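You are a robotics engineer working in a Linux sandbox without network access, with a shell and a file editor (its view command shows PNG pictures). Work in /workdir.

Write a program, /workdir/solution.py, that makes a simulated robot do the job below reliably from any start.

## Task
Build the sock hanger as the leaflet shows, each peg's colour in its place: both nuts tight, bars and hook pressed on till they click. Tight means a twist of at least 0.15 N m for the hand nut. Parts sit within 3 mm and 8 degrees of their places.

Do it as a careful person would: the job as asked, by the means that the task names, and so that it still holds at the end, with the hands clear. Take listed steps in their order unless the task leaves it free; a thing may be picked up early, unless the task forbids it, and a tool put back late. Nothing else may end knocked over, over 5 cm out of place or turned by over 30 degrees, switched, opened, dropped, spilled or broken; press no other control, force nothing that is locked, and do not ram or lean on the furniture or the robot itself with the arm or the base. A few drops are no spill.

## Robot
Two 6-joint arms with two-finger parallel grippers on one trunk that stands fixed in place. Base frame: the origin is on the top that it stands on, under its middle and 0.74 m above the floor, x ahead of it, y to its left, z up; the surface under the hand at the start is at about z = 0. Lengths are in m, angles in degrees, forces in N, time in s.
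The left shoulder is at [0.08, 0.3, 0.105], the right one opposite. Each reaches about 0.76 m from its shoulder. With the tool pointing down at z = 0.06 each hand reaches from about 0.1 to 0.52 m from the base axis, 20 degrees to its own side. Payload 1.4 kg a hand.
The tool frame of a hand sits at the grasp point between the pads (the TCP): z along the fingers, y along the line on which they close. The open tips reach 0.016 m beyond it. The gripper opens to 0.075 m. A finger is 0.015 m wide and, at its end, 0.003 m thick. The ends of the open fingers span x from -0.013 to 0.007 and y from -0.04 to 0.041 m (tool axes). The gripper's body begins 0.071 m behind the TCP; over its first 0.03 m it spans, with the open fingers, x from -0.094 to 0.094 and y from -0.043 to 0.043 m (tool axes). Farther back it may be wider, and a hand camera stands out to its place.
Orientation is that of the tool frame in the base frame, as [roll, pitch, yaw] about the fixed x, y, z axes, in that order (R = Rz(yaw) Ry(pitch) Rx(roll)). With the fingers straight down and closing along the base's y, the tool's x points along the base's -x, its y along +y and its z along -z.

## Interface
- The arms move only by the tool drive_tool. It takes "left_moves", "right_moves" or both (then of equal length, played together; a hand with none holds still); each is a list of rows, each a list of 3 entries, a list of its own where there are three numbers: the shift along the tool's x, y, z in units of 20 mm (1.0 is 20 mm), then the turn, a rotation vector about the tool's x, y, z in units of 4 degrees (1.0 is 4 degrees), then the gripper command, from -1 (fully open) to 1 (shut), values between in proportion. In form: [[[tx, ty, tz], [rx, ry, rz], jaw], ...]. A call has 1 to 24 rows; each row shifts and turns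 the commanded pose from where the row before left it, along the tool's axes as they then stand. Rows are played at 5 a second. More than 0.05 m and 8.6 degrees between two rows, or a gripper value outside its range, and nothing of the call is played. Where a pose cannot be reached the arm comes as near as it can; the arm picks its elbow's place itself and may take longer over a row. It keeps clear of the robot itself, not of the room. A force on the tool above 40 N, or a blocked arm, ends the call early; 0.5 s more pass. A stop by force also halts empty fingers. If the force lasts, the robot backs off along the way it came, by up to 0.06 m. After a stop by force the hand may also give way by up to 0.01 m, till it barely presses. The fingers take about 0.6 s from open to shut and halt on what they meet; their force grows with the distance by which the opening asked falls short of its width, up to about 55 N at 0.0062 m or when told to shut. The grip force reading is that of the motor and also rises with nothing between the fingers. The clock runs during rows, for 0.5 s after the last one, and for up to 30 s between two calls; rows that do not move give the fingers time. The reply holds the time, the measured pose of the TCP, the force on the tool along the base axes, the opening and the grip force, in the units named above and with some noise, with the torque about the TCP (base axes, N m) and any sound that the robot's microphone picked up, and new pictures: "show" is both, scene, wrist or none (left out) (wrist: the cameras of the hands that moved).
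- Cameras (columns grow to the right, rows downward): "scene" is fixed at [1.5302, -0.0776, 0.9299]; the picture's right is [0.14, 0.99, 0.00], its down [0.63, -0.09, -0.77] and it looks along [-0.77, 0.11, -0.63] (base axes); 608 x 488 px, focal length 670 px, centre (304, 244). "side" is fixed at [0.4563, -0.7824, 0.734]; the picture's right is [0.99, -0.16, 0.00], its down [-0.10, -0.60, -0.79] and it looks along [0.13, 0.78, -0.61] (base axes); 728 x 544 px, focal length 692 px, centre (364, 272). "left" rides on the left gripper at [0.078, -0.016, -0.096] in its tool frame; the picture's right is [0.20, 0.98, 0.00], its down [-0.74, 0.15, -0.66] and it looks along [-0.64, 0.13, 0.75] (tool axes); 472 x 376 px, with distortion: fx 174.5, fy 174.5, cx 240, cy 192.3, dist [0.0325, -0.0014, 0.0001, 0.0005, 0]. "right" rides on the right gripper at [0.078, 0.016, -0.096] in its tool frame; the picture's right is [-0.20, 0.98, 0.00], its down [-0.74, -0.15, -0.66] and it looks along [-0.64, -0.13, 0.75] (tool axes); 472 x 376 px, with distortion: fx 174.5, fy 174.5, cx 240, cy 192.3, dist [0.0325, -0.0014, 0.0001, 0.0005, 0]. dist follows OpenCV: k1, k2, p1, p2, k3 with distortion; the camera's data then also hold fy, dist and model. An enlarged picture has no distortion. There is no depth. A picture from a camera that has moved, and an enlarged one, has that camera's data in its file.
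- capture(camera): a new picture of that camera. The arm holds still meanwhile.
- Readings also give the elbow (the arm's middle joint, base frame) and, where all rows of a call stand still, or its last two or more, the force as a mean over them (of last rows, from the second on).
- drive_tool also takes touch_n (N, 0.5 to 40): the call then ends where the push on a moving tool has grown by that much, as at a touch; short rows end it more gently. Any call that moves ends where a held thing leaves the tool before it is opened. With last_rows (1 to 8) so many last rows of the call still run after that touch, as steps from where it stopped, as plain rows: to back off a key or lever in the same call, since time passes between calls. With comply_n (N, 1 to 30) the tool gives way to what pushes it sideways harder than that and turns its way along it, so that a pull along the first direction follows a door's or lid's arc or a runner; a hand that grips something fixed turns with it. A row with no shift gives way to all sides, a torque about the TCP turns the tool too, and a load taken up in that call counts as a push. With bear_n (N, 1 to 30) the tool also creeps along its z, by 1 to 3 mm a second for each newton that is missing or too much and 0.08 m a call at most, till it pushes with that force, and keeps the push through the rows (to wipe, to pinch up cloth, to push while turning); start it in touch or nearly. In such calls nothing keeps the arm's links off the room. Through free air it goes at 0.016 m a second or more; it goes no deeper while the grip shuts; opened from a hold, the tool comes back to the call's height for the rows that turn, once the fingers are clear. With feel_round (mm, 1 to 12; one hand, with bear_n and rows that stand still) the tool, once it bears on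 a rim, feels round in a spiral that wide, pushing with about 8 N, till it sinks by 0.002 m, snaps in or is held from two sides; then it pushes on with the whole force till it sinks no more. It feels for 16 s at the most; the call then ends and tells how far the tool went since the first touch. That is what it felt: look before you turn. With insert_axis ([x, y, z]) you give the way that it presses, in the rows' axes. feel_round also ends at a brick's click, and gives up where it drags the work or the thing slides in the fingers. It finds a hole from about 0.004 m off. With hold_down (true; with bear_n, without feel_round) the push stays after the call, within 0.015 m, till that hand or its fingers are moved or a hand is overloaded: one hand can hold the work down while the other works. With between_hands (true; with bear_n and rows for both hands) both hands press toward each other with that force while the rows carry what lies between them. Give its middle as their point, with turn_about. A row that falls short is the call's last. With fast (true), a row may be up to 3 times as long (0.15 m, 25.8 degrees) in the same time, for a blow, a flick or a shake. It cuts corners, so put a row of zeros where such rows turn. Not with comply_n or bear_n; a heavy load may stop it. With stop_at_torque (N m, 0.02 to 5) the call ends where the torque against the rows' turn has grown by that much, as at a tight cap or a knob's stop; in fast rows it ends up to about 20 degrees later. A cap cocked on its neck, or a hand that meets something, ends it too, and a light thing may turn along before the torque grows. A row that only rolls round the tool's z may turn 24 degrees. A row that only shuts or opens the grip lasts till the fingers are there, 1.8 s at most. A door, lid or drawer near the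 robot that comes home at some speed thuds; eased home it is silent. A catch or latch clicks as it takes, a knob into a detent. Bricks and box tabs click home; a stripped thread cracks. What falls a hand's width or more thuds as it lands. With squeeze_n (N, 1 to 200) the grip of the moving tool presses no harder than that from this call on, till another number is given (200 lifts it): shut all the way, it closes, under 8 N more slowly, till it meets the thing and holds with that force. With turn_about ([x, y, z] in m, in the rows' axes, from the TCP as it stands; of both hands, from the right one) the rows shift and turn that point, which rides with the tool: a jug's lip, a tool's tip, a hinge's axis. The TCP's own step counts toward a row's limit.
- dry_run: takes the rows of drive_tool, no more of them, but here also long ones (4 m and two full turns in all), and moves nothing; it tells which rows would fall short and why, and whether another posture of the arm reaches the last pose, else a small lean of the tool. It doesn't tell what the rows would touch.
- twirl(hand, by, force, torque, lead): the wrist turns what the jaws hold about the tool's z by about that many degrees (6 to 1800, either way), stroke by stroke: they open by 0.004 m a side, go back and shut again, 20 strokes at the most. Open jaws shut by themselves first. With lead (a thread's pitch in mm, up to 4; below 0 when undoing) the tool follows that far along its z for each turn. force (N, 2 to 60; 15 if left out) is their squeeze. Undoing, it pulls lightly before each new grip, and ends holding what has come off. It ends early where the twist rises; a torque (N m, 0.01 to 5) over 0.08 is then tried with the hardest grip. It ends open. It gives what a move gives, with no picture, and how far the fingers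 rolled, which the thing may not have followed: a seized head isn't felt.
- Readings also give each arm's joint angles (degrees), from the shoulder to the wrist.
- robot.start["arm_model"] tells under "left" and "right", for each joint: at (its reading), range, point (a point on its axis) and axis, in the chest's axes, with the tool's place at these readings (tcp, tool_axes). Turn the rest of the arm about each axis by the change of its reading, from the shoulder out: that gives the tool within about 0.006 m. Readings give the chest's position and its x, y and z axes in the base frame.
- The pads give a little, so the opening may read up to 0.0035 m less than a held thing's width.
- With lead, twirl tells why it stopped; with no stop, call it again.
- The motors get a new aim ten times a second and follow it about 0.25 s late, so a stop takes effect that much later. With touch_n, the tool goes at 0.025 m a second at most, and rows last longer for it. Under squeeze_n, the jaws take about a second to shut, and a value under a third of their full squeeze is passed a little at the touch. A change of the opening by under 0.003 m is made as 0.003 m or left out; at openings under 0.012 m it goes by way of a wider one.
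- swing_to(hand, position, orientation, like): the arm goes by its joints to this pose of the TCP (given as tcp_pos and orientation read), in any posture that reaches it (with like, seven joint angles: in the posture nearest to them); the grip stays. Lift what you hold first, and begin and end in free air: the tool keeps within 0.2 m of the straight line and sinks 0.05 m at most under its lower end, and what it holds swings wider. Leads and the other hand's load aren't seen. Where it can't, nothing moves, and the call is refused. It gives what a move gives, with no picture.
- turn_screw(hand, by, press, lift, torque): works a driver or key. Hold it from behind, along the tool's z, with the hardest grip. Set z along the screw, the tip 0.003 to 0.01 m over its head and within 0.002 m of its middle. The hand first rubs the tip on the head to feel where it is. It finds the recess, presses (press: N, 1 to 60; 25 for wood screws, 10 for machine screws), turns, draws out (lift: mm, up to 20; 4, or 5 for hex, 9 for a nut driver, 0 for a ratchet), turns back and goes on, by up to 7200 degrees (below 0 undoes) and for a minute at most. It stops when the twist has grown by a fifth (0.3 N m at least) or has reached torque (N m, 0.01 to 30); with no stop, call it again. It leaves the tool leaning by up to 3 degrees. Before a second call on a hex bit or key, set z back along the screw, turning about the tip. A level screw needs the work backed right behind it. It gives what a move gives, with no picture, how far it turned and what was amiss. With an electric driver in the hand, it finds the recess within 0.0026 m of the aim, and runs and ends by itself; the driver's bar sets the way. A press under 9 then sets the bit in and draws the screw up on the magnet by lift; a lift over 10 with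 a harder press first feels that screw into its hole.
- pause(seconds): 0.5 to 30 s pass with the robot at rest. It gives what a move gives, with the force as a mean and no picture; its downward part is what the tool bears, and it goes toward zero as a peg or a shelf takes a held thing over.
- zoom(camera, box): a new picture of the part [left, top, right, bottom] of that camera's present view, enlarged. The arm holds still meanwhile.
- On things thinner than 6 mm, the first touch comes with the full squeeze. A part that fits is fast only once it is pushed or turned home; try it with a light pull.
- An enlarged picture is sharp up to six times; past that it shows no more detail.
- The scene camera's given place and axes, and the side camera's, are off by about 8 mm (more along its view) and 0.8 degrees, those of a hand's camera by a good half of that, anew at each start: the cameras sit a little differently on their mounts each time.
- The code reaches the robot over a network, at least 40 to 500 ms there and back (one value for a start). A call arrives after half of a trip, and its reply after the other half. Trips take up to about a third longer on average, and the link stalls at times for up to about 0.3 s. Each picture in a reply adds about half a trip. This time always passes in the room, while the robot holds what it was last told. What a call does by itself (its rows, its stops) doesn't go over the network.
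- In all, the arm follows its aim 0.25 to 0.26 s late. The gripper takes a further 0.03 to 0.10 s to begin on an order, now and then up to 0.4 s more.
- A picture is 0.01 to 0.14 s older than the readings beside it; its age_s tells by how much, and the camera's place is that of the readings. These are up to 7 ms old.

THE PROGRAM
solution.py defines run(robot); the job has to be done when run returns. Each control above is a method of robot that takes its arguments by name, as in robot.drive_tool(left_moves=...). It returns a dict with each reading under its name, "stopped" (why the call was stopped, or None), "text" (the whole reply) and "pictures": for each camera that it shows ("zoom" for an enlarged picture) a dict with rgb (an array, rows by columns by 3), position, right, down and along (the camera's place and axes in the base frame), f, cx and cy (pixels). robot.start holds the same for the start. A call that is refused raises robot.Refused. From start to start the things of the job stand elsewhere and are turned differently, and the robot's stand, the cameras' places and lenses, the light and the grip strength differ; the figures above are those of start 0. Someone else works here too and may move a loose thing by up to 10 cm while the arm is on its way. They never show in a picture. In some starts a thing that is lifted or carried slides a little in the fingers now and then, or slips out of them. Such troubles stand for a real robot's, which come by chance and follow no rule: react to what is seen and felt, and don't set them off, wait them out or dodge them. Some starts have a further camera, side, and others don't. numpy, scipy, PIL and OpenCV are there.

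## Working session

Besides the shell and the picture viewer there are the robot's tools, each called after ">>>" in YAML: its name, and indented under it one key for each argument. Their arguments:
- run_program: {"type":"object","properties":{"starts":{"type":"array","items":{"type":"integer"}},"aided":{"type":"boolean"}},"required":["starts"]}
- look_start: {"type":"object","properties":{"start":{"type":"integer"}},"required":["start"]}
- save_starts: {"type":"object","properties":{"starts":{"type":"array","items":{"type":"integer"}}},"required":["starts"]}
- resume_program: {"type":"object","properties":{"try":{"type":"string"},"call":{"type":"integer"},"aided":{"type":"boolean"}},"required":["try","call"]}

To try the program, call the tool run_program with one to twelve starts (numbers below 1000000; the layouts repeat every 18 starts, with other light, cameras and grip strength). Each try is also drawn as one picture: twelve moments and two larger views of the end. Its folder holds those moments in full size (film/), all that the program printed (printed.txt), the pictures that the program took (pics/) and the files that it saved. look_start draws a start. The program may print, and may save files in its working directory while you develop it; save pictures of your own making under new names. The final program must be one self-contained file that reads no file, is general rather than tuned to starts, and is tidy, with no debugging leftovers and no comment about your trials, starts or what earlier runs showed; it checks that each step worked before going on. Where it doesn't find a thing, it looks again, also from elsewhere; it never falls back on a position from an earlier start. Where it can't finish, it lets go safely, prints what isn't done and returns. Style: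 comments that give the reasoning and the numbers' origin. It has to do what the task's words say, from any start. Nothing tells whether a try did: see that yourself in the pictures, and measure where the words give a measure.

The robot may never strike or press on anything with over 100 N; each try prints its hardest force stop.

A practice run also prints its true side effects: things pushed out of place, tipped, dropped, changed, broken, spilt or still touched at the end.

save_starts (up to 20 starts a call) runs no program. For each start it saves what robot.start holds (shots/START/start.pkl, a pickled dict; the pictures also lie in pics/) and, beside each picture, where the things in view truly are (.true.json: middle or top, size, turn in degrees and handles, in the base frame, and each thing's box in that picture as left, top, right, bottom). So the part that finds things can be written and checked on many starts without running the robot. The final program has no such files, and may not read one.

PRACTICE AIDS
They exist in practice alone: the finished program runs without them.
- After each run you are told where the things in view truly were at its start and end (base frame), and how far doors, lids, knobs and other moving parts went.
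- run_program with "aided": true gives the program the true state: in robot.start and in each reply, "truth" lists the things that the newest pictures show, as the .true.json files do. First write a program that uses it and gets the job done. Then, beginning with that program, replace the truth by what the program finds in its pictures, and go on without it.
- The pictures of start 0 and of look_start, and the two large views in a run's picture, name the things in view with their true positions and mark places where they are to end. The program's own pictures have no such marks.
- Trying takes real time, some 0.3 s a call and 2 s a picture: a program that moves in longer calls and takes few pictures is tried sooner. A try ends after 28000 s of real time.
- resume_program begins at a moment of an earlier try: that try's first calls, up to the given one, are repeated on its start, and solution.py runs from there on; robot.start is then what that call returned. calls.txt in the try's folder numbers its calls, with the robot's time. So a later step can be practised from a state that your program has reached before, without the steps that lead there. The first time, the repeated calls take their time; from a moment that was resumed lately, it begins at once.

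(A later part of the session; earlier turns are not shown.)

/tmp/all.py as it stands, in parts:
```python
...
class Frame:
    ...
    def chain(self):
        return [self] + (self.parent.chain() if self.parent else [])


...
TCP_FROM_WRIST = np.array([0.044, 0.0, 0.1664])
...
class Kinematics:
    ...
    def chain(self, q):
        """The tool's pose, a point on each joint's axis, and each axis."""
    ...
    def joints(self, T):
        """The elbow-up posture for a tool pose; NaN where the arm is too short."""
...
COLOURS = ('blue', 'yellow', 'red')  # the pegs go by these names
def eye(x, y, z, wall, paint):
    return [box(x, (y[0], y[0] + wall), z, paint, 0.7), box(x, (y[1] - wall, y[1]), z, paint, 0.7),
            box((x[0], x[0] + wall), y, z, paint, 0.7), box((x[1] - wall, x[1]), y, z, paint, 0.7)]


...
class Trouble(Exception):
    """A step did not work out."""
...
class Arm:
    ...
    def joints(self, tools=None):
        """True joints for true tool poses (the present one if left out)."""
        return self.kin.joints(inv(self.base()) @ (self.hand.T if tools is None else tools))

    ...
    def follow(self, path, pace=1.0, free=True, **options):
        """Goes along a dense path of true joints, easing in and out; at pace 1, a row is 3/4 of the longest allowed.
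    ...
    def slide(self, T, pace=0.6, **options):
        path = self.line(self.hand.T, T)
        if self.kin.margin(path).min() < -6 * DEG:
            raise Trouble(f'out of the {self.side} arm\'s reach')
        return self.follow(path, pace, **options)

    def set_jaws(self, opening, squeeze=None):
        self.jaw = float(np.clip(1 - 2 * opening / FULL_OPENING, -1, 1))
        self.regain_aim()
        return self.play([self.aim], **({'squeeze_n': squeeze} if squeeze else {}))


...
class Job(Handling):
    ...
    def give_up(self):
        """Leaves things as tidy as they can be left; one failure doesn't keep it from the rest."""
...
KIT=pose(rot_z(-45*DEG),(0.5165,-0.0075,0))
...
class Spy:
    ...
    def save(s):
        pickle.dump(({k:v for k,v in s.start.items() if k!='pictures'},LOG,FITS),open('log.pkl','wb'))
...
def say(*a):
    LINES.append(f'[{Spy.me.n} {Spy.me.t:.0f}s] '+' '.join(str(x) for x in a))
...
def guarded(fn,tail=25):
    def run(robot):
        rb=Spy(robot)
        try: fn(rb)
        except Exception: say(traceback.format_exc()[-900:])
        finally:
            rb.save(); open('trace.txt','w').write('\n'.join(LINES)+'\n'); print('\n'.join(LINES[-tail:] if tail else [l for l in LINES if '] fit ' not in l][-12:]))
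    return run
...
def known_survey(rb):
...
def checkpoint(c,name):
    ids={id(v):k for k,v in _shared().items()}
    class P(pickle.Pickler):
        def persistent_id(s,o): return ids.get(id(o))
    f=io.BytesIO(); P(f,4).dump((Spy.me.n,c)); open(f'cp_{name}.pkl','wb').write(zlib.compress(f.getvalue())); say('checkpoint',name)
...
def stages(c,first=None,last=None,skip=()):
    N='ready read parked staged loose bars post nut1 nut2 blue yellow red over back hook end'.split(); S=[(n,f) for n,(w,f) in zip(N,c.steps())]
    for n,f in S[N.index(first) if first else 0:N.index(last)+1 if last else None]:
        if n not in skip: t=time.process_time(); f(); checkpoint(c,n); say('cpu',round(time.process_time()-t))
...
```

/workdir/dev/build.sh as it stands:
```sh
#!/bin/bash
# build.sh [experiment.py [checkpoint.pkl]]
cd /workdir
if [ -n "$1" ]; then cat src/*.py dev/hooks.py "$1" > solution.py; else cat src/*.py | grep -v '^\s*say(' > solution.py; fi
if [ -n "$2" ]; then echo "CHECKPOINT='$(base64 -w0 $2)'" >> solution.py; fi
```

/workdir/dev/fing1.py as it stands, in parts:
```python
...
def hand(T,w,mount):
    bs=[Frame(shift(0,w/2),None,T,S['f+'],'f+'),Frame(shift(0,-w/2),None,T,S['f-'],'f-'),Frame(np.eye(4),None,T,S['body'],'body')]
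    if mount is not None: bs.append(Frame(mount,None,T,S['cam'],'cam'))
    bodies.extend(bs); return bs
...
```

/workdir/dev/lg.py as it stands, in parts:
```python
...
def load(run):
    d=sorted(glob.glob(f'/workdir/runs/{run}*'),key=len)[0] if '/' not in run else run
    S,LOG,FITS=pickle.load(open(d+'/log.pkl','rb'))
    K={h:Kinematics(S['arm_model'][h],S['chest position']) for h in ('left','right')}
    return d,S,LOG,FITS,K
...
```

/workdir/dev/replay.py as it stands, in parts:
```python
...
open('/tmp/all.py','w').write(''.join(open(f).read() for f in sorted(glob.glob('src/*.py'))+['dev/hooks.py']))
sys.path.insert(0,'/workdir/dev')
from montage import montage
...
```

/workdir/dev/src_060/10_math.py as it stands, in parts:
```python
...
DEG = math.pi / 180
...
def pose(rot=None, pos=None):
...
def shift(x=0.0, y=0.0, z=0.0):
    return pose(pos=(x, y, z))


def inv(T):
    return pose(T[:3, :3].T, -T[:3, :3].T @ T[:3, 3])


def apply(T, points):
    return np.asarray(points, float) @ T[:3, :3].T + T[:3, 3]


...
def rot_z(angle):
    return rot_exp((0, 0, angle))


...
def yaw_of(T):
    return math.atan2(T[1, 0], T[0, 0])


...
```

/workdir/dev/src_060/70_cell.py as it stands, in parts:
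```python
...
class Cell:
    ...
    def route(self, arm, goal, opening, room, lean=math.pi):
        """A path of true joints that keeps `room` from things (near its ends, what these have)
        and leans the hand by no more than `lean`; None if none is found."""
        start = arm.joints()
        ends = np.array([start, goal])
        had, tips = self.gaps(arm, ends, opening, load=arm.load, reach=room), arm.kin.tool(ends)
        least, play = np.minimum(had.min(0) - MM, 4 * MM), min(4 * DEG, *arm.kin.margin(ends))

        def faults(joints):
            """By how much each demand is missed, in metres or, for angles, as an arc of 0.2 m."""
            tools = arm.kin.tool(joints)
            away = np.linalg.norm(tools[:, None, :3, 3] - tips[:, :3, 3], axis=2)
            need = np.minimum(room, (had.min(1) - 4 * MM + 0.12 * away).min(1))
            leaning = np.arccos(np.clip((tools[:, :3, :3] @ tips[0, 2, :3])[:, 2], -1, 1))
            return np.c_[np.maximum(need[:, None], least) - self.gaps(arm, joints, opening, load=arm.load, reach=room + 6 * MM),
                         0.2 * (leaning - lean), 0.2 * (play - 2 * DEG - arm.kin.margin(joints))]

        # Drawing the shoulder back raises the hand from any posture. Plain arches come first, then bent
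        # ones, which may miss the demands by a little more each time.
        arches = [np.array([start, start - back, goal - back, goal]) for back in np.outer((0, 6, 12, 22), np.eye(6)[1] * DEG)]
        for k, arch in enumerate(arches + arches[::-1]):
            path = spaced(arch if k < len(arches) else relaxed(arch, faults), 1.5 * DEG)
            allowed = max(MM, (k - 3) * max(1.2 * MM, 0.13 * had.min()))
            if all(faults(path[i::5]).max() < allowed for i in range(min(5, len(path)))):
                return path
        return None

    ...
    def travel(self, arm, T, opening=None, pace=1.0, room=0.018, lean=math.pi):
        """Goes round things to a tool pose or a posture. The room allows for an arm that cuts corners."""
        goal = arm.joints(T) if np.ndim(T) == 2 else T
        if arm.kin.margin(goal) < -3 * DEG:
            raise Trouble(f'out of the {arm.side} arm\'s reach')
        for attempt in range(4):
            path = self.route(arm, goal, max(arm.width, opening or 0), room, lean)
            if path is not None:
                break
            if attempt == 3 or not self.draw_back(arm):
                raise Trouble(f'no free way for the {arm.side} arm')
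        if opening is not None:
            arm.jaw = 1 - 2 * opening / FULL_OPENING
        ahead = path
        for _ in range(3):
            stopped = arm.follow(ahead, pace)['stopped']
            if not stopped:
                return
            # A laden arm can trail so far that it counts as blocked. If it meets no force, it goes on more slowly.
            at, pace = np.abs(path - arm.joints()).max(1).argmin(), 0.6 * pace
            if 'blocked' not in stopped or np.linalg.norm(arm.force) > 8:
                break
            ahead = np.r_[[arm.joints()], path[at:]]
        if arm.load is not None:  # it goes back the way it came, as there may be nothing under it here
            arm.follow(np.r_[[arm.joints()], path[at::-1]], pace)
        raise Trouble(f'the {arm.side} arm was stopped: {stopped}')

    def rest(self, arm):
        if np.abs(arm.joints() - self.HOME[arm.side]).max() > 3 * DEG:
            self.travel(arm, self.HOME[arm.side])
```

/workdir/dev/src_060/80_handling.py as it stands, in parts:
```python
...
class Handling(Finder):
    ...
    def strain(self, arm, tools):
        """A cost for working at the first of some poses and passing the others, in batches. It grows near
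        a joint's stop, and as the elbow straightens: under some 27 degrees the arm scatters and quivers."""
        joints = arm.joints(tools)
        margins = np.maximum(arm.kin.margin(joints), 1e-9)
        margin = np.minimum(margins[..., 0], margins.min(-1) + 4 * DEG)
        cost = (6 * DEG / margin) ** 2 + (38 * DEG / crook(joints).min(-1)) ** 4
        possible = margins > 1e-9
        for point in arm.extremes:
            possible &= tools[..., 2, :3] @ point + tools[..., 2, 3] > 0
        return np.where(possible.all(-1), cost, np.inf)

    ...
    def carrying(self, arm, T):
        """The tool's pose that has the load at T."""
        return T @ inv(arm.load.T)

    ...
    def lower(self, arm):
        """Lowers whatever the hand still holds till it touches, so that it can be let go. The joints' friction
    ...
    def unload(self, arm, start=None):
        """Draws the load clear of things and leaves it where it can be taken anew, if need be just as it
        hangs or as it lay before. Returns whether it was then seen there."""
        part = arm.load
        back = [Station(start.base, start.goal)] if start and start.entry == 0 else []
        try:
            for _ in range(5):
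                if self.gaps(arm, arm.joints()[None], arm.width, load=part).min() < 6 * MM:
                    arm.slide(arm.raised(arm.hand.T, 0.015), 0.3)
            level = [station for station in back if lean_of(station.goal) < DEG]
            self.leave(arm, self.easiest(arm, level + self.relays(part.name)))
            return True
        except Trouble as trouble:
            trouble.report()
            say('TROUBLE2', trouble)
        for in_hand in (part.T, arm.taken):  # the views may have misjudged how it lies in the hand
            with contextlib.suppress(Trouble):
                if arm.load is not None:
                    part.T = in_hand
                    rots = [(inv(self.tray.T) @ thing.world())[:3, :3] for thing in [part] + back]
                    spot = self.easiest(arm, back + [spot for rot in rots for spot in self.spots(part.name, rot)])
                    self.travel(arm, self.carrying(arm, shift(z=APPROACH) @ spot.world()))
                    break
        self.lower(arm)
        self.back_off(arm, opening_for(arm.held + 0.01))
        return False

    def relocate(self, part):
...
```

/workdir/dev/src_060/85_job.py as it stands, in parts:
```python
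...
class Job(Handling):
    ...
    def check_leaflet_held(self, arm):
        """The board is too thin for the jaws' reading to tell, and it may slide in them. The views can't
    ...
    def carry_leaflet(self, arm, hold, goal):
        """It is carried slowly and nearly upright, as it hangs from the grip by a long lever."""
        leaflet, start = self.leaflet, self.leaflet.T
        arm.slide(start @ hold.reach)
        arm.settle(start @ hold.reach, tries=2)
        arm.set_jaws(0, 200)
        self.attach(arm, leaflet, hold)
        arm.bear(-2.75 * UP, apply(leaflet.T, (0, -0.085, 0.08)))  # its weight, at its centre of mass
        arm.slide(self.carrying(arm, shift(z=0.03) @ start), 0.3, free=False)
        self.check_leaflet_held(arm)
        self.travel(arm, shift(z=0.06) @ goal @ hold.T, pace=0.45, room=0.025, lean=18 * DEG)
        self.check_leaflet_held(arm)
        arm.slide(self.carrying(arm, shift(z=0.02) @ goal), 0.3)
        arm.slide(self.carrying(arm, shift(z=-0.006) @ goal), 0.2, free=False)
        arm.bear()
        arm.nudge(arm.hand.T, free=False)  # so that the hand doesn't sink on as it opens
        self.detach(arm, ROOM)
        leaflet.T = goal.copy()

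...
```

```bash
cd /workdir && sed -n 588,597p runs/060_start16/trace.txt | cut -c1-190; sed -n 675,684p runs/060_start16/trace.txt | cut -c1-190; sed -n 248,257p runs/060_start29/trace.txt | cut -c1-190; grep -n "MAT_MIDST" src/*.py; cat src/10_math.py | grep "^def "; sed -n 203,239p src/75_finding.py
```

```text
[716 1127s] fit 299 0.75/65 x3 right:0.2,0.0 cam:0.0,0.0 blue:0.2,0.4(0.75/65) bar:0.0,0.0(0.00/0) spine:0.0,0.0(0.00/0) cpu0.1
[716 1127s] fit 300 0.67/850 right:5.0,1.2 cam:1.8,0.0 blue:2.9,0.9(0.46/136) bar:0.6,0.3(0.70/174) spine:0.5,0.6(0.71/73) cpu0.3
[716 1127s] fit 301 0.80/65 x3 right:0.1,0.0 cam:0.1,0.0 blue:0.1,0.4(0.80/65) bar:0.0,0.0(0.00/0) spine:0.0,0.0(0.00/0) cpu0.1
[716 1127s] fit 302 0.64/841 right:5.1,1.2 cam:2.0,0.0 blue:10.4,3.5(0.29/121) bar:0.6,0.3(0.66/181) spine:0.5,0.8(0.72/74) cpu0.2
[716 1127s] fit 303 0.56/55 x3 right:0.2,0.0 cam:0.2,0.0 blue:0.3,0.4(0.56/55) bar:0.0,0.0(0.00/0) spine:0.1,0.0(0.00/0) cpu0.1
[716 1127s] fit 304 0.64/849 right:5.8,1.1 cam:0.9,0.0 blue:5.6,3.4(0.40/144) bar:0.4,0.2(0.65/168) spine:0.5,1.3(0.75/72) cpu0.3
[716 1127s] fit 305 0.67/69 x3 right:0.2,0.1 cam:0.0,0.0 blue:0.2,0.9(0.67/69) bar:0.0,0.0(0.00/0) spine:0.1,0.0(0.00/0) cpu0.1
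[718 1127s] fit 306 0.66/840 right:5.8,1.1 cam:1.4,0.0 blue:1.9,1.3(0.38/134) bar:0.5,0.3(0.64/166) spine:0.4,1.2(0.75/73) cpu0.4
[718 1127s] TROUBLE the blue peg is not seen in the hand
[721 1135s] fit 307 0.72/1225 right:8.2,1.1 cam:1.5,0.1 blue:1.4,4.8(0.72/130) cpu0.5
[815 1237s] fit 350 0.82/1076 right:3.0,0.7 cam:0.2,0.0 yellow:1.0,0.2(0.90/59) cpu0.4
[817 1239s] fit 351 0.72/504 right:1.1,0.1 cpu0.2
[818 1240s]   grip [-0.27  0.79 -1.22]
[820 1244s]   lift 0.018 [-0.84 -0.48 17.88] [-0.2  -0.11  0.07] [-0.6 -0.1 -2. ]
[821 1245s]   lift 0.036 [-0.16 -0.11 36.19] [-0.22 -0.22  0.16] [-0.7 -0.9 -2.6]
[827 1252s] fit 352 0.59/737 right:3.3,0.6 cam:0.6,0.0 yellow:1.4,2.3(0.53/145) bar:0.7,0.2(0.72/141) spine:1.5,0.9(0.93/54) cpu0.3
[831 1255s] fit 353 0.63/736 right:2.6,0.5 cam:2.1,0.0 yellow:2.1,1.5(0.43/141) bar:0.2,0.1(0.71/158) spine:0.6,0.2(0.92/49) cpu0.4
[834 1257s] fit 354 0.62/732 right:2.2,0.3 cam:1.8,0.0 yellow:3.9,2.1(0.47/139) bar:0.2,0.1(0.73/157) spine:0.4,0.2(0.92/48) cpu0.4
[834 1257s] TROUBLE the yellow peg is not seen in the hand
[838 1263s] fit 355 0.80/1207 right:1.5,0.4 cam:0.8,0.1 yellow:1.6,1.2(0.91/137) cpu0.5
[136 237s] bar [ 0.26  0.79  0.68 -1.1  -0.22 -0.2 ] spine [ 0.32 -0.47  0.6   1.04 -0.08 -0.02]
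[136 237s] plan bar 2.7 36 [('right', [265.0, -1.0, 20.0], (56, 90), 46), ('right', [-80.0, -0.0, 91.0], (57, 90), 95)]
[139 243s] fit 189 0.86/454 right:1.1,0.1 cam:0.9,0.1 bar:0.5,0.2(0.96/57) cpu0.2
[141 246s] fit 190 0.81/236 right:1.1,0.5 cpu0.1
[142 248s]   grip [-0.45  0.63 -0.06]
[148 256s] fit 191 0.84/555 right:1.0,0.1 cam:0.6,0.0 bar:3.6,2.1(0.55/58) spine:0.6,0.2(0.85/248) cpu0.4
[151 258s] fit 192 0.79/556 right:0.6,0.1 cam:0.6,0.0 bar:1.3,0.9(0.45/55) spine:0.1,0.1(0.84/244) cpu0.2
[153 258s] fit 193 0.77/557 right:0.5,0.1 cam:0.5,0.0 bar:3.5,2.2(0.39/59) spine:0.1,0.1(0.84/242) cpu0.3
[153 258s] TROUBLE the bar is not seen in the hand
[157 268s] fit 194 0.91/553 right:0.7,0.1 cam:2.0,0.0 bar:2.5,2.0(0.82/49) cpu0.3
src/75_finding.py:126:MAT_MIDST = (0.365, 0.122)  # half its size, less some 5 mm
src/75_finding.py:514:                ground = MAT_TOP * MM * np.all(np.abs(skin[:, :2]) < MAT_MIDST, 1)
src/80_handling.py:304:        free = (gap > 0.015) & (bare | np.all(np.abs(outline[..., :2]) < MAT_MIDST, (1, 2)))
def pose(rot=None, pos=None):
def shift(x=0.0, y=0.0, z=0.0):
def inv(T):
def apply(T, points):
def rot_exp(vector):
def rot_log(rot):
def rot_x(angle):
def rot_y(angle):
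def rot_z(angle):
def step_pose(T, step):
def pose_step(A, B):
def yaw_of(T):
def lean_of(T):
def wrap(angle, period=2 * math.pi):
def unit(vectors):
def best_of(entries):
def spread(shift_mm, turn_deg):
def standing(shift_mm, turn_deg):
            Ts = (best @ poses(turns(2, jitter[..., 2] * 3 * DEG), jitter * (0.012, 0.012, 0))).reshape(-1, 4, 4)
        ends = np.c_[Ts[:, :2, 3], 0.2 * Ts[:, :2, 0]]
        return Ts[apart(ends, merits(clues, Ts, points, weights), 0.02, most)]

    def find_tray(self, camera):
        """The mat is a dark oblong on the light table; the holders on it tell its ends apart."""
        clues = Clues(self.snap(camera))
        clues.rating = np.clip((np.percentile(clues.features[..., 0], 85) - 0.22 - clues.features[..., 0]) / 0.1, -1, 1)
        tray, told, best = Frame(np.eye(4), standing(10, 1.5), None, SHAPES['tray'], 'tray'), camera.frame.T, (0.45, None)
        for T in self.standing_places(clues, np.eye(4), (about(0, 740), about(0, 255)), (10, 4), 2):
            for turn in (0, math.pi):
                tray.T = T @ pose(rot_z(turn))
                support = Fit([clues.view], [tray], self.scene() + [tray], [camera.frame, tray]).solve().support()[0]
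                best = best_of([best, (support, tray.T, camera.frame.T)])
                camera.frame.T = told
        say('tray', camera.name, best[0])
        return None if best[1] is None else best[1:]

    def find_leaflet(self, cameras, least, guesses=()):
        """The page is light and has print all over it. From behind, it is found only near one of the guesses."""
        clues = [Clues(self.snap(camera), self.stand) for camera in cameras]
        for clue in clues:
            light = clue.view.features(0.6)[..., 0]
            paper, bright = cv2.morphologyEx(light, cv2.MORPH_CLOSE, np.ones((7, 7))), np.percentile(light, 85)
            near = clue.view.f * 0.02 / np.linalg.norm(clue.view.eye.world()[:3, 3] - self.tray.T[:3, 3])
            ink = cv2.GaussianBlur(((paper - light > 0.06) & (paper > bright - 0.15)).astype(np.float32), (0, 0), near)
            clue.rating = np.clip(np.minimum((paper - bright + 0.2) / 0.08, ink / 0.04 - 1), -1, 1)[1::3, 1::3]
        leaflet, best = Frame(np.eye(4), standing(15, 4), None, SHAPES['leaflet'], 'leaflet'), (least, None)
        pages = [self.standing_places(clue, PAGE, (about(0, LEAFLET_WIDTH), (0, LEAFLET_SLOPE)), (7, 5), 10) for clue in clues]
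        for leaflet.T in itertools.chain(guesses, *pages):
            support, count = Fit([clue.view for clue in clues], [leaflet], self.scene() + [leaflet], [leaflet]).solve().support()
            best = best_of([best, (support * min(1, count / 100), leaflet.T)])
        say('leaflet', best[0])
        if best[1] is not None:
            self.leaflet = self.add('leaflet', best[1])
        return best[1] is not None
```

```bash
cd /workdir && cat dev/mock.py; cat /tmp/m.py 2>/dev/null; cat dev/e35.py dev/e32.py dev/e30.py
```

```text
"""Kinematic stand-in for the robot: catches Python errors and joint limits before a real run."""
import pickle,sys,os,numpy as np,time
src=open('solution.py').read(); G={}; exec(compile(src,'solution.py','exec'),G); globals().update({k:v for k,v in G.items() if not k.startswith('__')})
class Mock:
    class Refused(Exception): pass
    def __init__(s,n=1):
        s.start=pickle.load(open(f'shots/{n}/start.pkl','rb')); s.t=0; s.n=0; s.pics=0; s.w={'left':.075,'right':.075}
        s.T={h:pose(Rotation.from_euler('xyz',s.start[h+'_orientation'],degrees=True).as_matrix(),s.start[h+'_tcp_pos']) for h in ('left','right')}
        s.K={h:Kinematics(s.start['arm_model'][h],s.start['chest position']) for h in s.T}
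        s.mount={h:inv(s.T[h])@camera_pose(s.start['pictures'][h]) for h in s.T}
        s.q={h:s.K[h].joints(s.T[h]) for h in s.T}
    def adopt(s,c):
        for a in c.arms: s.q[a.side]=a.q.copy(); s.T[a.side]=a.kin.tool(a.q if a.aim is None else a.aim); s.w[a.side]=a.width
    def track(s,h):
        c=s.K[h].joints(s.T[h]); assert np.all(np.isfinite(c)); s.q[h]=np.clip(s.q[h],c-Arm.LAG[1],c-Arm.LAG[0])
    def reply(s,show=()):
        r={k:v for k,v in s.start.items() if k not in('pictures','arm_model')}; r['time']=s.t; s.n+=1; r['pictures']={}; R={}; r['text']=''; r.update({'heard':'snap'} if any(a.outer[0][2]>9 for a in getattr(Spy.me.cell,'arms',[])) else {})
        for h in s.T:
            R[h]=T=s.K[h].tool(s.q[h]); r[h+'_grip_width']=s.w[h]
            r[h+'_tcp_pos']=T[:3,3].tolist(); r[h+'_orientation']=Rotation.from_matrix(T[:3,:3]).as_euler('xyz',degrees=True).tolist(); r[h+'_joint angles']=s.K[h].to_reading(s.q[h])
        for c in show:
            p=dict(s.start['pictures'][c]); s.pics+=1; p['rgb']=p['rgb']*0+100
            if c in s.T:
                E=R[c]@s.mount[c]; p.update(position=E[:3,3],right=E[:3,0],down=E[:3,1],along=E[:3,2])
            r['pictures'][c]=p
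        return r
    def drive_tool(s,left_moves=None,right_moves=None,show=None,**kw):
        for h,rows in (('left',left_moves),('right',right_moves)):
            if rows is None: continue
            assert 1<=len(rows)<=24
            k=3 if kw.get('fast') else 1
            for t,w,j in rows:
                assert np.linalg.norm(t)*.02<=.05*k and np.linalg.norm(w)*4<=8.6*k and -1<=j<=1,(t,w,j)
                s.T[h]=step_pose(s.T[h],np.r_[np.array(t)*.02,np.array(w)*4*DEG]); assert s.K[h].margin(s.K[h].joints(s.T[h]))>-.2; s.track(h); s.w[h]=(1-j)/2*.075
            n=len(rows); c=Spy.me.cell
            if c is not None:
                a=c.arms[h=='right']; P=apply(a.hand.T,np.c_[np.full(200,.003),np.linspace(-.02,.02,200),np.full(200,.007)])
                for t in c.things:
                    if t.name not in('tray','spine'):
                        i=np.nonzero(t.shape.gap(apply(inv(t.world()),P))<.006)[0]
                        if len(i): s.w[h]=max(s.w[h],getattr(c,'expect',0) -(.0017 if t.name!='leaflet' else 0))
        s.t+=.2*n+.7; return s.reply([h for h,m in (('left',left_moves),('right',right_moves)) if m] if show=='wrist' else ())
    def swing_to(s,hand,position,orientation,like=None):
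        s.T[hand]=pose(Rotation.from_euler('xyz',orientation,degrees=True).as_matrix(),position); s.t+=1; s.track(hand); return s.reply()
    def pause(s,seconds): s.t+=seconds; return s.reply()
    def capture(s,camera): return s.reply([camera])
    def zoom(s,camera,box):
        r=s.reply([camera]); s.t+=.2; return {'stopped':None,'text':'','pictures':{'zoom':r['pictures'][camera]}}
_g=Handling.grip
def _grip(self,arm,part,hold,*a,**k):
    self.expect=hold.width; return _g(self,arm,part,hold,*a,**k)
Handling.grip=_grip
_t=Handling.turn
def _turn(self,arm,tools,sq,pace,**k):
    self.expect=.022; t,s=_t(self,arm,tools,sq,pace,**k); return t,bool(k)
Handling.turn=_turn
_ml=Job.move_leaflet
def _mv(self,*a): self.expect=.003; return _ml(self,*a)
Job.move_leaflet=_mv
# blank pictures: fits change nothing and claim success
_real=Fit.search
Fit.search=lambda self,scale:(_real(self,scale) if self.views[0].rgb.std()>1 else 0)
_sup=Fit.support
Fit.support=lambda self,body=None,view=None:(_sup(self,body,view) if self.views[0].rgb.std()>1 else (1.,200))
m=Mock(int(sys.argv[1]) if len(sys.argv)>1 else 1); os.chdir('/tmp'); t0=time.time(); run(m); print('mock ok: calls',m.n,'pictures',m.pics,'time',round(m.t),'cpu',round(time.time()-t0,1))
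def main(rb):
    c=known_survey(rb); c.colours=COLOURS; left,right=c.arms; c.fixed=c.fixed[:1]
    left.slide(shift(z=0.04) @ left.hand.T); right.slide(shift(0, -0.01, 0.03) @ right.hand.T); c.rest(right)
    stages(c,'parked')
run=guarded(main,2)
# the nuts are set out 5-9 cm off their believed places, mostly toppled; then post and nuts only
def main(rb):
    c=Job(rb); rb.cell=c
    rng=np.random.default_rng(int(abs(sum(rb.start['right_tcp_pos'])*1e5))+SEED)
    def set_out(self):
        nuts,table=self.named('nut',self.tray),inv(self.tray.T)@self.leaflet_home
        for k,x in enumerate((110,20)):
            goal=table@places(x,-20,0)[0]
            for _ in range(50):
                off=rot_z(rng.uniform(0,7))[:,0]*rng.uniform(.05,.09)
                if (off[0]*(1,-1)[k])<-.02: continue
                ang=rng.choice([0,60,60,75]); P=goal[:3,3]+off+(0,0,.008*(goal[1,3]+off[1]>-.135)+.003+.016*(ang>0))
                ends=[Station(self.tray,pose(rot_z(a*DEG)@rot_y(ang*DEG)@rot_z(b*DEG),P)) for a in rng.uniform(0,360)+np.arange(0,61,20) for b in range(0,360,30)]
                w=self.plan(nuts,ends,HOLDS['nut'])
                if w[0]<15: break
            _,arm,start,hold,end=w; part=start.part; nuts.remove(part)
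            self.rest(self.other(arm)); self.take(arm,start,hold)
            self.travel(arm,self.carrying(arm,shift(z=.015)@end.world())); arm.slide(self.carrying(arm,end.world()),.3)
            self.detach(arm,self.tray); self.back_off(arm,.045); part.T=goal.copy()
            say('SECRET',(P*1e3).round(),ang)
        self.clear_hands(); self.snap(self.fixed[-1],cube(apply(self.tray.T,(0,-.19,0)),(.17,.12,.02)))
    _rel=Handling.relocate
    def relocate(self,part):
        _rel(self,part); T=inv(c.tray.T)@part.world(); say('FOUND',part.name,(T[:3,3]*1e3).round(),'lean',round(lean_of(T)/DEG),'az',round(math.atan2(T[1,2],T[0,2])/DEG))
    Job.set_out_nuts,Handling.relocate=set_out,relocate
    if type(rb.r).__name__=='Mock':
        c=known_survey(rb); c.colours=COLOURS; left,right=c.arms
        left.slide(shift(z=0.04) @ left.hand.T); right.slide(shift(0, -0.01, 0.03) @ right.hand.T); c.rest(right)
        stages(c,'parked','staged')
    else: stages(c,None,'staged')
    clues=[]
    for x in (-0.02,0.2): clues+=c.hand_clues(c.arms[1:],apply(c.tray.T,(x,0,0.05)),0.13,clues)
    stages(c,'post','nut2'); c.look_over()
    say('summary',[l.split('] ')[1][:44] for l in LINES if 'TROUBLE' in l or 'SECRET' in l or 'FOUND' in l])
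SEED=0
run=guarded(main,1)
def main(rb):
    c=Job(rb); rb.cell=c
    try: stages(c)
    except Exception:
        say(traceback.format_exc()[-500:]); checkpoint(c,'fail'); c.give_up()
run=guarded(main,1)
def main(rb):
    rb.start=dict(rb.start,pictures={k:v for k,v in rb.start['pictures'].items() if k!='side'})
    c=Job(rb); rb.cell=c
    try: stages(c)
    except Exception:
        say(traceback.format_exc()[-700:]); checkpoint(c,'fail'); c.give_up()
run=guarded(main,2)
```

```bash
cd /workdir && export OMP_NUM_THREADS=1 OPENBLAS_NUM_THREADS=1; cat > /tmp/ed1.py <<'E'
import sys; sys.path.insert(0,'/workdir/dev'); from ed import Ed
e=Ed('src/70_cell.py')
e.rep('''        # Drawing the shoulder back raises the hand from any posture. Plain arches come first, then bent
        # ones, which may miss the demands by a little more each time.
        arches = [np.array([start, start - back, goal - back, goal]) for back in np.outer((0, 6, 12, 22), np.eye(6)[1] * DEG)]
''','''        # Drawing the shoulder back raises the hand from any posture; but the wrist has to stay 4 cm off the axis
        # of the arm's swing, where rows can't steer it. Plain arches come first, then bent ones, which may miss
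        # the demands by a little more each time.
        wrists = apply(tips, -TCP_FROM_WRIST) - arm.kin.base
        most = np.arctan2(np.hypot(*wrists[:, :2].T) - 0.04, wrists[:, 2])
        arches = [np.array([start, *ends - np.outer(np.minimum(back * DEG, most), np.eye(6)[1]), goal]) for back in (0, 6, 12, 22)]
''')
e.rep('''            stopped = arm.follow(ahead, pace)['stopped']
            if not stopped:
                return
            # A laden arm can trail so far that it counts as blocked. If it meets no force, it goes on more slowly.
            at, pace = np.abs(path - arm.joints()).max(1).argmin(), 0.6 * pace
            if 'blocked' not in stopped or np.linalg.norm(arm.force) > 8:
                break
''','''            stopped = arm.follow(ahead, pace)['stopped']
            if not stopped and (arm.aim is not None or np.abs(arm.joints() - goal).max() < 6 * DEG):
                return
            # A row can fall short, and a laden arm can trail so far that it counts as blocked.
            # If it meets no force, it goes on more slowly.
            at, pace = np.abs(path - arm.joints()).max(1).argmin(), 0.6 * pace
            if (stopped and 'blocked' not in stopped) or np.linalg.norm(arm.force) > 8:
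                break
''')
e.rep('''        raise Trouble(f'the {arm.side} arm was stopped: {stopped}')''','''        raise Trouble(f'the {arm.side} arm did not get there: {stopped or "a row fell short"}')''')
e.save()
e=Ed('src/85_job.py')
e.rep('''        self.check_leaflet_held(arm)
        arm.slide(self.carrying(arm, shift(z=0.02) @ goal), 0.3)
''','''        with contextlib.suppress(Trouble):  # if the arm hides it here, it is best set down as it was last seen to hang
            self.check_leaflet_held(arm)
        arm.slide(self.carrying(arm, shift(z=0.02) @ goal), 0.3)
''')
e.rep('''            self.lower(arm)
            arm.set_jaws(hold.opening)
''','''            self.lower(arm)
            self.leaflet.T = pose(rot_z(yaw_of(self.leaflet.T)), self.leaflet.T[:3, 3] * (1, 1, 0))
            arm.set_jaws(hold.opening)
''')
e.save()
e=Ed('src/80_handling.py')
e.rep('''        possible = margins > 1e-9
''','''        # Low over the bare table, the hand's camera has little to go by unless it faces the tray.
        tool = inv(self.tray.T) @ tools[..., 0, :, :]
        aside, facing = tool[..., 1, 3], tool[..., 1, :3] @ arm.told_mount[:3, 2]
        cost += (np.abs(aside) > 0.15) * (tool[..., 2, 3] < 0.05) * np.clip(4 * (np.sign(aside) * facing + 0.7), 0, 2)
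        possible = margins > 1e-9
''')
e.save()
E
python3 /tmp/ed1.py; grep -n "def apply" -A4 src/10_math.py; cat > /tmp/m.py <<'E'
def main(rb):
    c=known_survey(rb); c.colours=COLOURS; left,right=c.arms
    left.slide(shift(z=0.04) @ left.hand.T); right.slide(shift(0, -0.01, 0.03) @ right.hand.T); c.rest(right)
    stages(c,'parked')
run=guarded(main,2)
E
dev/build.sh /tmp/m.py && time python3 dev/mock.py 1; grep "plan\|route\|TROUBLE" /tmp/trace.txt | cut -c1-200
```

```text
46:def apply(T, points):
47-    return np.asarray(points, float) @ T[:3, :3].T + T[:3, 3]
48-
49-
50-def rot_exp(vector):
[0 0s] leaflet 0.97 [-110.88 -195.89    0.      0.     -0.     12.6 ]
[4 5s] 04) @ left.hand.T); right.slide(shift(0, -0.01, 0.03) @ right.hand.T); c.rest(right)
                                                                                                ~~~~~~^^^^^^^
  File "solution.py", line 1388, in rest
    self.travel(arm, self.HOME[arm.side])
    ~~~~~~~~~~~^^^^^^^^^^^^^^^^^^^^^^^^^^
  File "solution.py", line 1364, in travel
    path = self.route(arm, goal, max(arm.width, opening or 0), room, lean)
  File "solution.py", line 3039, in _rt
    r=_route(self,arm,goal,opening,*a)
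  File "solution.py", line 1339, in route
    wrists = apply(tips, -TCP_FROM_WRIST) - arm.kin.base
             ~~~~~^^^^^^^^^^^^^^^^^^^^^^^
  File "solution.py", line 47, in apply
    return np.asarray(points, float) @ T[:3, :3].T + T[:3, 3]
           ~~~~~~~~~~~~~~~~~~~~~~~~~~~~~~~~~~~~~~~~^~~~~~~~~~
ValueError: operands could not be broadcast together with shapes (4,2) (2,4) 

mock ok: calls 4 pictures 0 time 5 cpu 1.6
    path = self.route(arm, goal, max(arm.width, opening or 0), room, lean)
    r=_route(self,arm,goal,opening,*a)
  File "solution.py", line 1339, in route
real	0m3.081s
user	0m2.891s
sys	0m0.128s
```

```bash
cd /workdir && export OMP_NUM_THREADS=1 OPENBLAS_NUM_THREADS=1; python3 - <<'E'
import sys; sys.path.insert(0,'/workdir/dev'); from ed import Ed
e=Ed('src/70_cell.py')
e.rep("wrists = apply(tips, -TCP_FROM_WRIST) - arm.kin.base","wrists = arm.kin.chain(ends)[1][:, -1] - arm.kin.base")
e.save()
E
dev/build.sh /tmp/m.py && time python3 dev/mock.py 1; grep "plan\|route\|TROUBLE" /tmp/trace.txt | cut -c1-200
```

```text
[702 742s] checkpoint end
[702 742s] cpu 1
mock ok: calls 702 pictures 289 time 743 cpu 151.5
[5 8s] plan leaflet 8.1 114 [('left', [-111.0, -196.0, 0.0], (71, 24), 24), ('left', [-735.0, 197.0, 0.0], (71, 67), 94)]
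[14 19s] route cpu 5.2
[27 46s] plan nut 1.2 182 [('left', [-30.0, 100.0, 8.0], (47, 10), 77), ('left', [1.0, -191.0, 0.0], (47, 43), 53)]
[45 67s] plan nut 1.2 76 [('left', [30.0, 100.0, 8.0], (47, 10), 56), ('left', [-87.0, -211.0, 0.0], (47, 43), 79)]
[69 98s] plan bar 2.2 26 [('right', [223.0, 0.0, 20.0], (53, 90), 52), ('right', [-135.0, 0.0, 91.0], (53, 90), 88)]
[92 116s] plan bar 3.0 58 [('right', [264.0, 0.0, 20.0], (56, 90), 42), ('right', [-80.0, 0.0, 91.0], (56, 90), 91)]
[115 135s] plan bar 4.5 38 [('right', [305.0, 0.0, 20.0], (50, 90), 36), ('right', [80.0, 0.0, 91.0], (50, 90), 84)]
[140 156s] plan bar 7.5 30 [('right', [346.0, 0.0, 20.0], (56, 90), 39), ('right', [135.0, -0.0, 91.0], (56, 90), 82)]
[256 257s] plan post 2.0 188 [('left', [-335.0, 55.0, 8.0], (50, 60), 140), ('left', [0.0, 0.0, 89.0], (50, -30), 40)]
[281 285s] plan nut 2.5 296 [('right', [1.0, -191.0, 0.0], (47, 123), 110), ('right', [38.0, 0.0, 105.0], (47, 90), 56)]
[320 332s] plan nut 2.3 246 [('left', [-87.0, -211.0, 0.0], (38, 43), 72), ('left', [-38.0, 0.0, 105.0], (38, 10), 56)]
[361 389s] plan blue 9.0 153 [('left', [-272.0, 0.0, 76.0], (77, 0), 141), ('left', [135.0, 82.0, 106.0], (77, 0), 36)]
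[388 415s] plan blue 2.8 116 [('right', [-228.0, -92.0, 76.0], (50, 90), 90), ('right', [135.0, -82.0, 106.0], (50, 90), 58)]
[415 445s] plan blue 3.6 404 [('left', [-228.0, 46.0, 76.0], (50, 90), 82), ('left', [-135.0, 82.0, 106.0], (50, 90), 43)]
[441 472s] plan blue 5.2 186 [('left', [-228.0, 92.0, 76.0], (35, 0), 84), ('left', [-135.0, -82.0, 106.0], (35, 0), 72)]
[466 495s] plan yellow 8.3 293 [('left', [-272.0, 46.0, 76.0], (77, 0), 138), ('left', [80.0, 82.0, 106.0], (77, 0), 62)]
[491 518s] plan yellow 2.7 187 [('right', [-272.0, -92.0, 76.0], (44, 90), 76), ('right', [80.0, -82.0, 106.0], (44, 90), 59)]
[518 550s] plan yellow 5.5 344 [('left', [-228.0, 0.0, 76.0], (44, 0), 105), ('left', [-80.0, 82.0, 106.0], (44, 0), 57)]
[544 576s] plan yellow 2.6 176 [('right', [-228.0, -46.0, 76.0], (41, 90), 64), ('right', [-80.0, -82.0, 106.0], (41, 90), 70)]
[571 604s] plan red 3.5 45 [('right', [-272.0, -46.0, 76.0], (59, 90), 87), ('right', [170.0, 0.0, 92.0], (59, 90), 45)]
[596 627s] plan red 3.9 281 [('left', [-272.0, 92.0, 76.0], (44, 90), 89), ('left', [-170.0, 0.0, 92.0], (44, 90), 55)]
[627 657s] plan leaflet 9.1 155 [('left', [-735.0, 197.0, 0.0], (71, 67), 102), ('left', [-101.0, -194.0, 0.0], (71, 18), 25)]
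[636 667s] route cpu 7.1
[650 695s] plan hook 3.2 72 [('left', [-335.0, -85.0, 8.0], (50, -20), 147), ('left', [0.0, 0.0, 139.0], (50, -20), 46)]
real	2m32.532s
user	2m31.431s
sys	0m1.036s
```

```bash
cd /workdir && for s in 28 29 593456 12 17; do python3 -c "
import json;print($s,json.load(open('runs/060_start$s/pics/000_scene.json'))['position'])"; done
cat > dev/e36.py <<'E'
# full run; the side camera is removed only where the scene camera stands behind the leaflet
def main(rb):
    P=rb.start['pictures']
    if apply(inv(KIT),P['scene']['position'])[1]<-0.3: rb.start=dict(rb.start,pictures={k:v for k,v in P.items() if k!='side'}); say('NO SIDE')
    c=Job(rb); rb.cell=c
    try: stages(c)
    except Exception:
        say(traceback.format_exc()[-700:]); checkpoint(c,'fail'); c.give_up()
run=guarded(main,1)
E
python3 - <<'E'
import json,numpy as np,glob
for f in sorted(glob.glob('/workdir/runs/060_*/pics/000_scene.json')):
    p=np.array(json.load(open(f))['position'])-(0.5165,-0.0075,0); print(f.split('/')[3],round((p[0]+p[1])/2**.5,2),end='; ')
E
rm -rf dev/src_061; cp -r src dev/src_061; dev/build.sh dev/e36.py
```

```text
28 [0.4013, -0.8439, 0.764]
29 [0.0588, -0.4667, 0.9692]
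593456 [0.1918, -0.4783, 0.9835]
12 [1.273, -0.0619, 0.6899]
17 [1.1635, -0.3822, 0.7572]
060_start12 0.5; 060_start13 0.31; 060_start14 0.38; 060_start15 0.37; 060_start16 0.39; 060_start17 0.19; 060_start18 0.46; 060_start22 0.41; 060_start25 0.42; 060_start28 -0.67; 060_start29 -0.65; 060_start593456 -0.56; 
```

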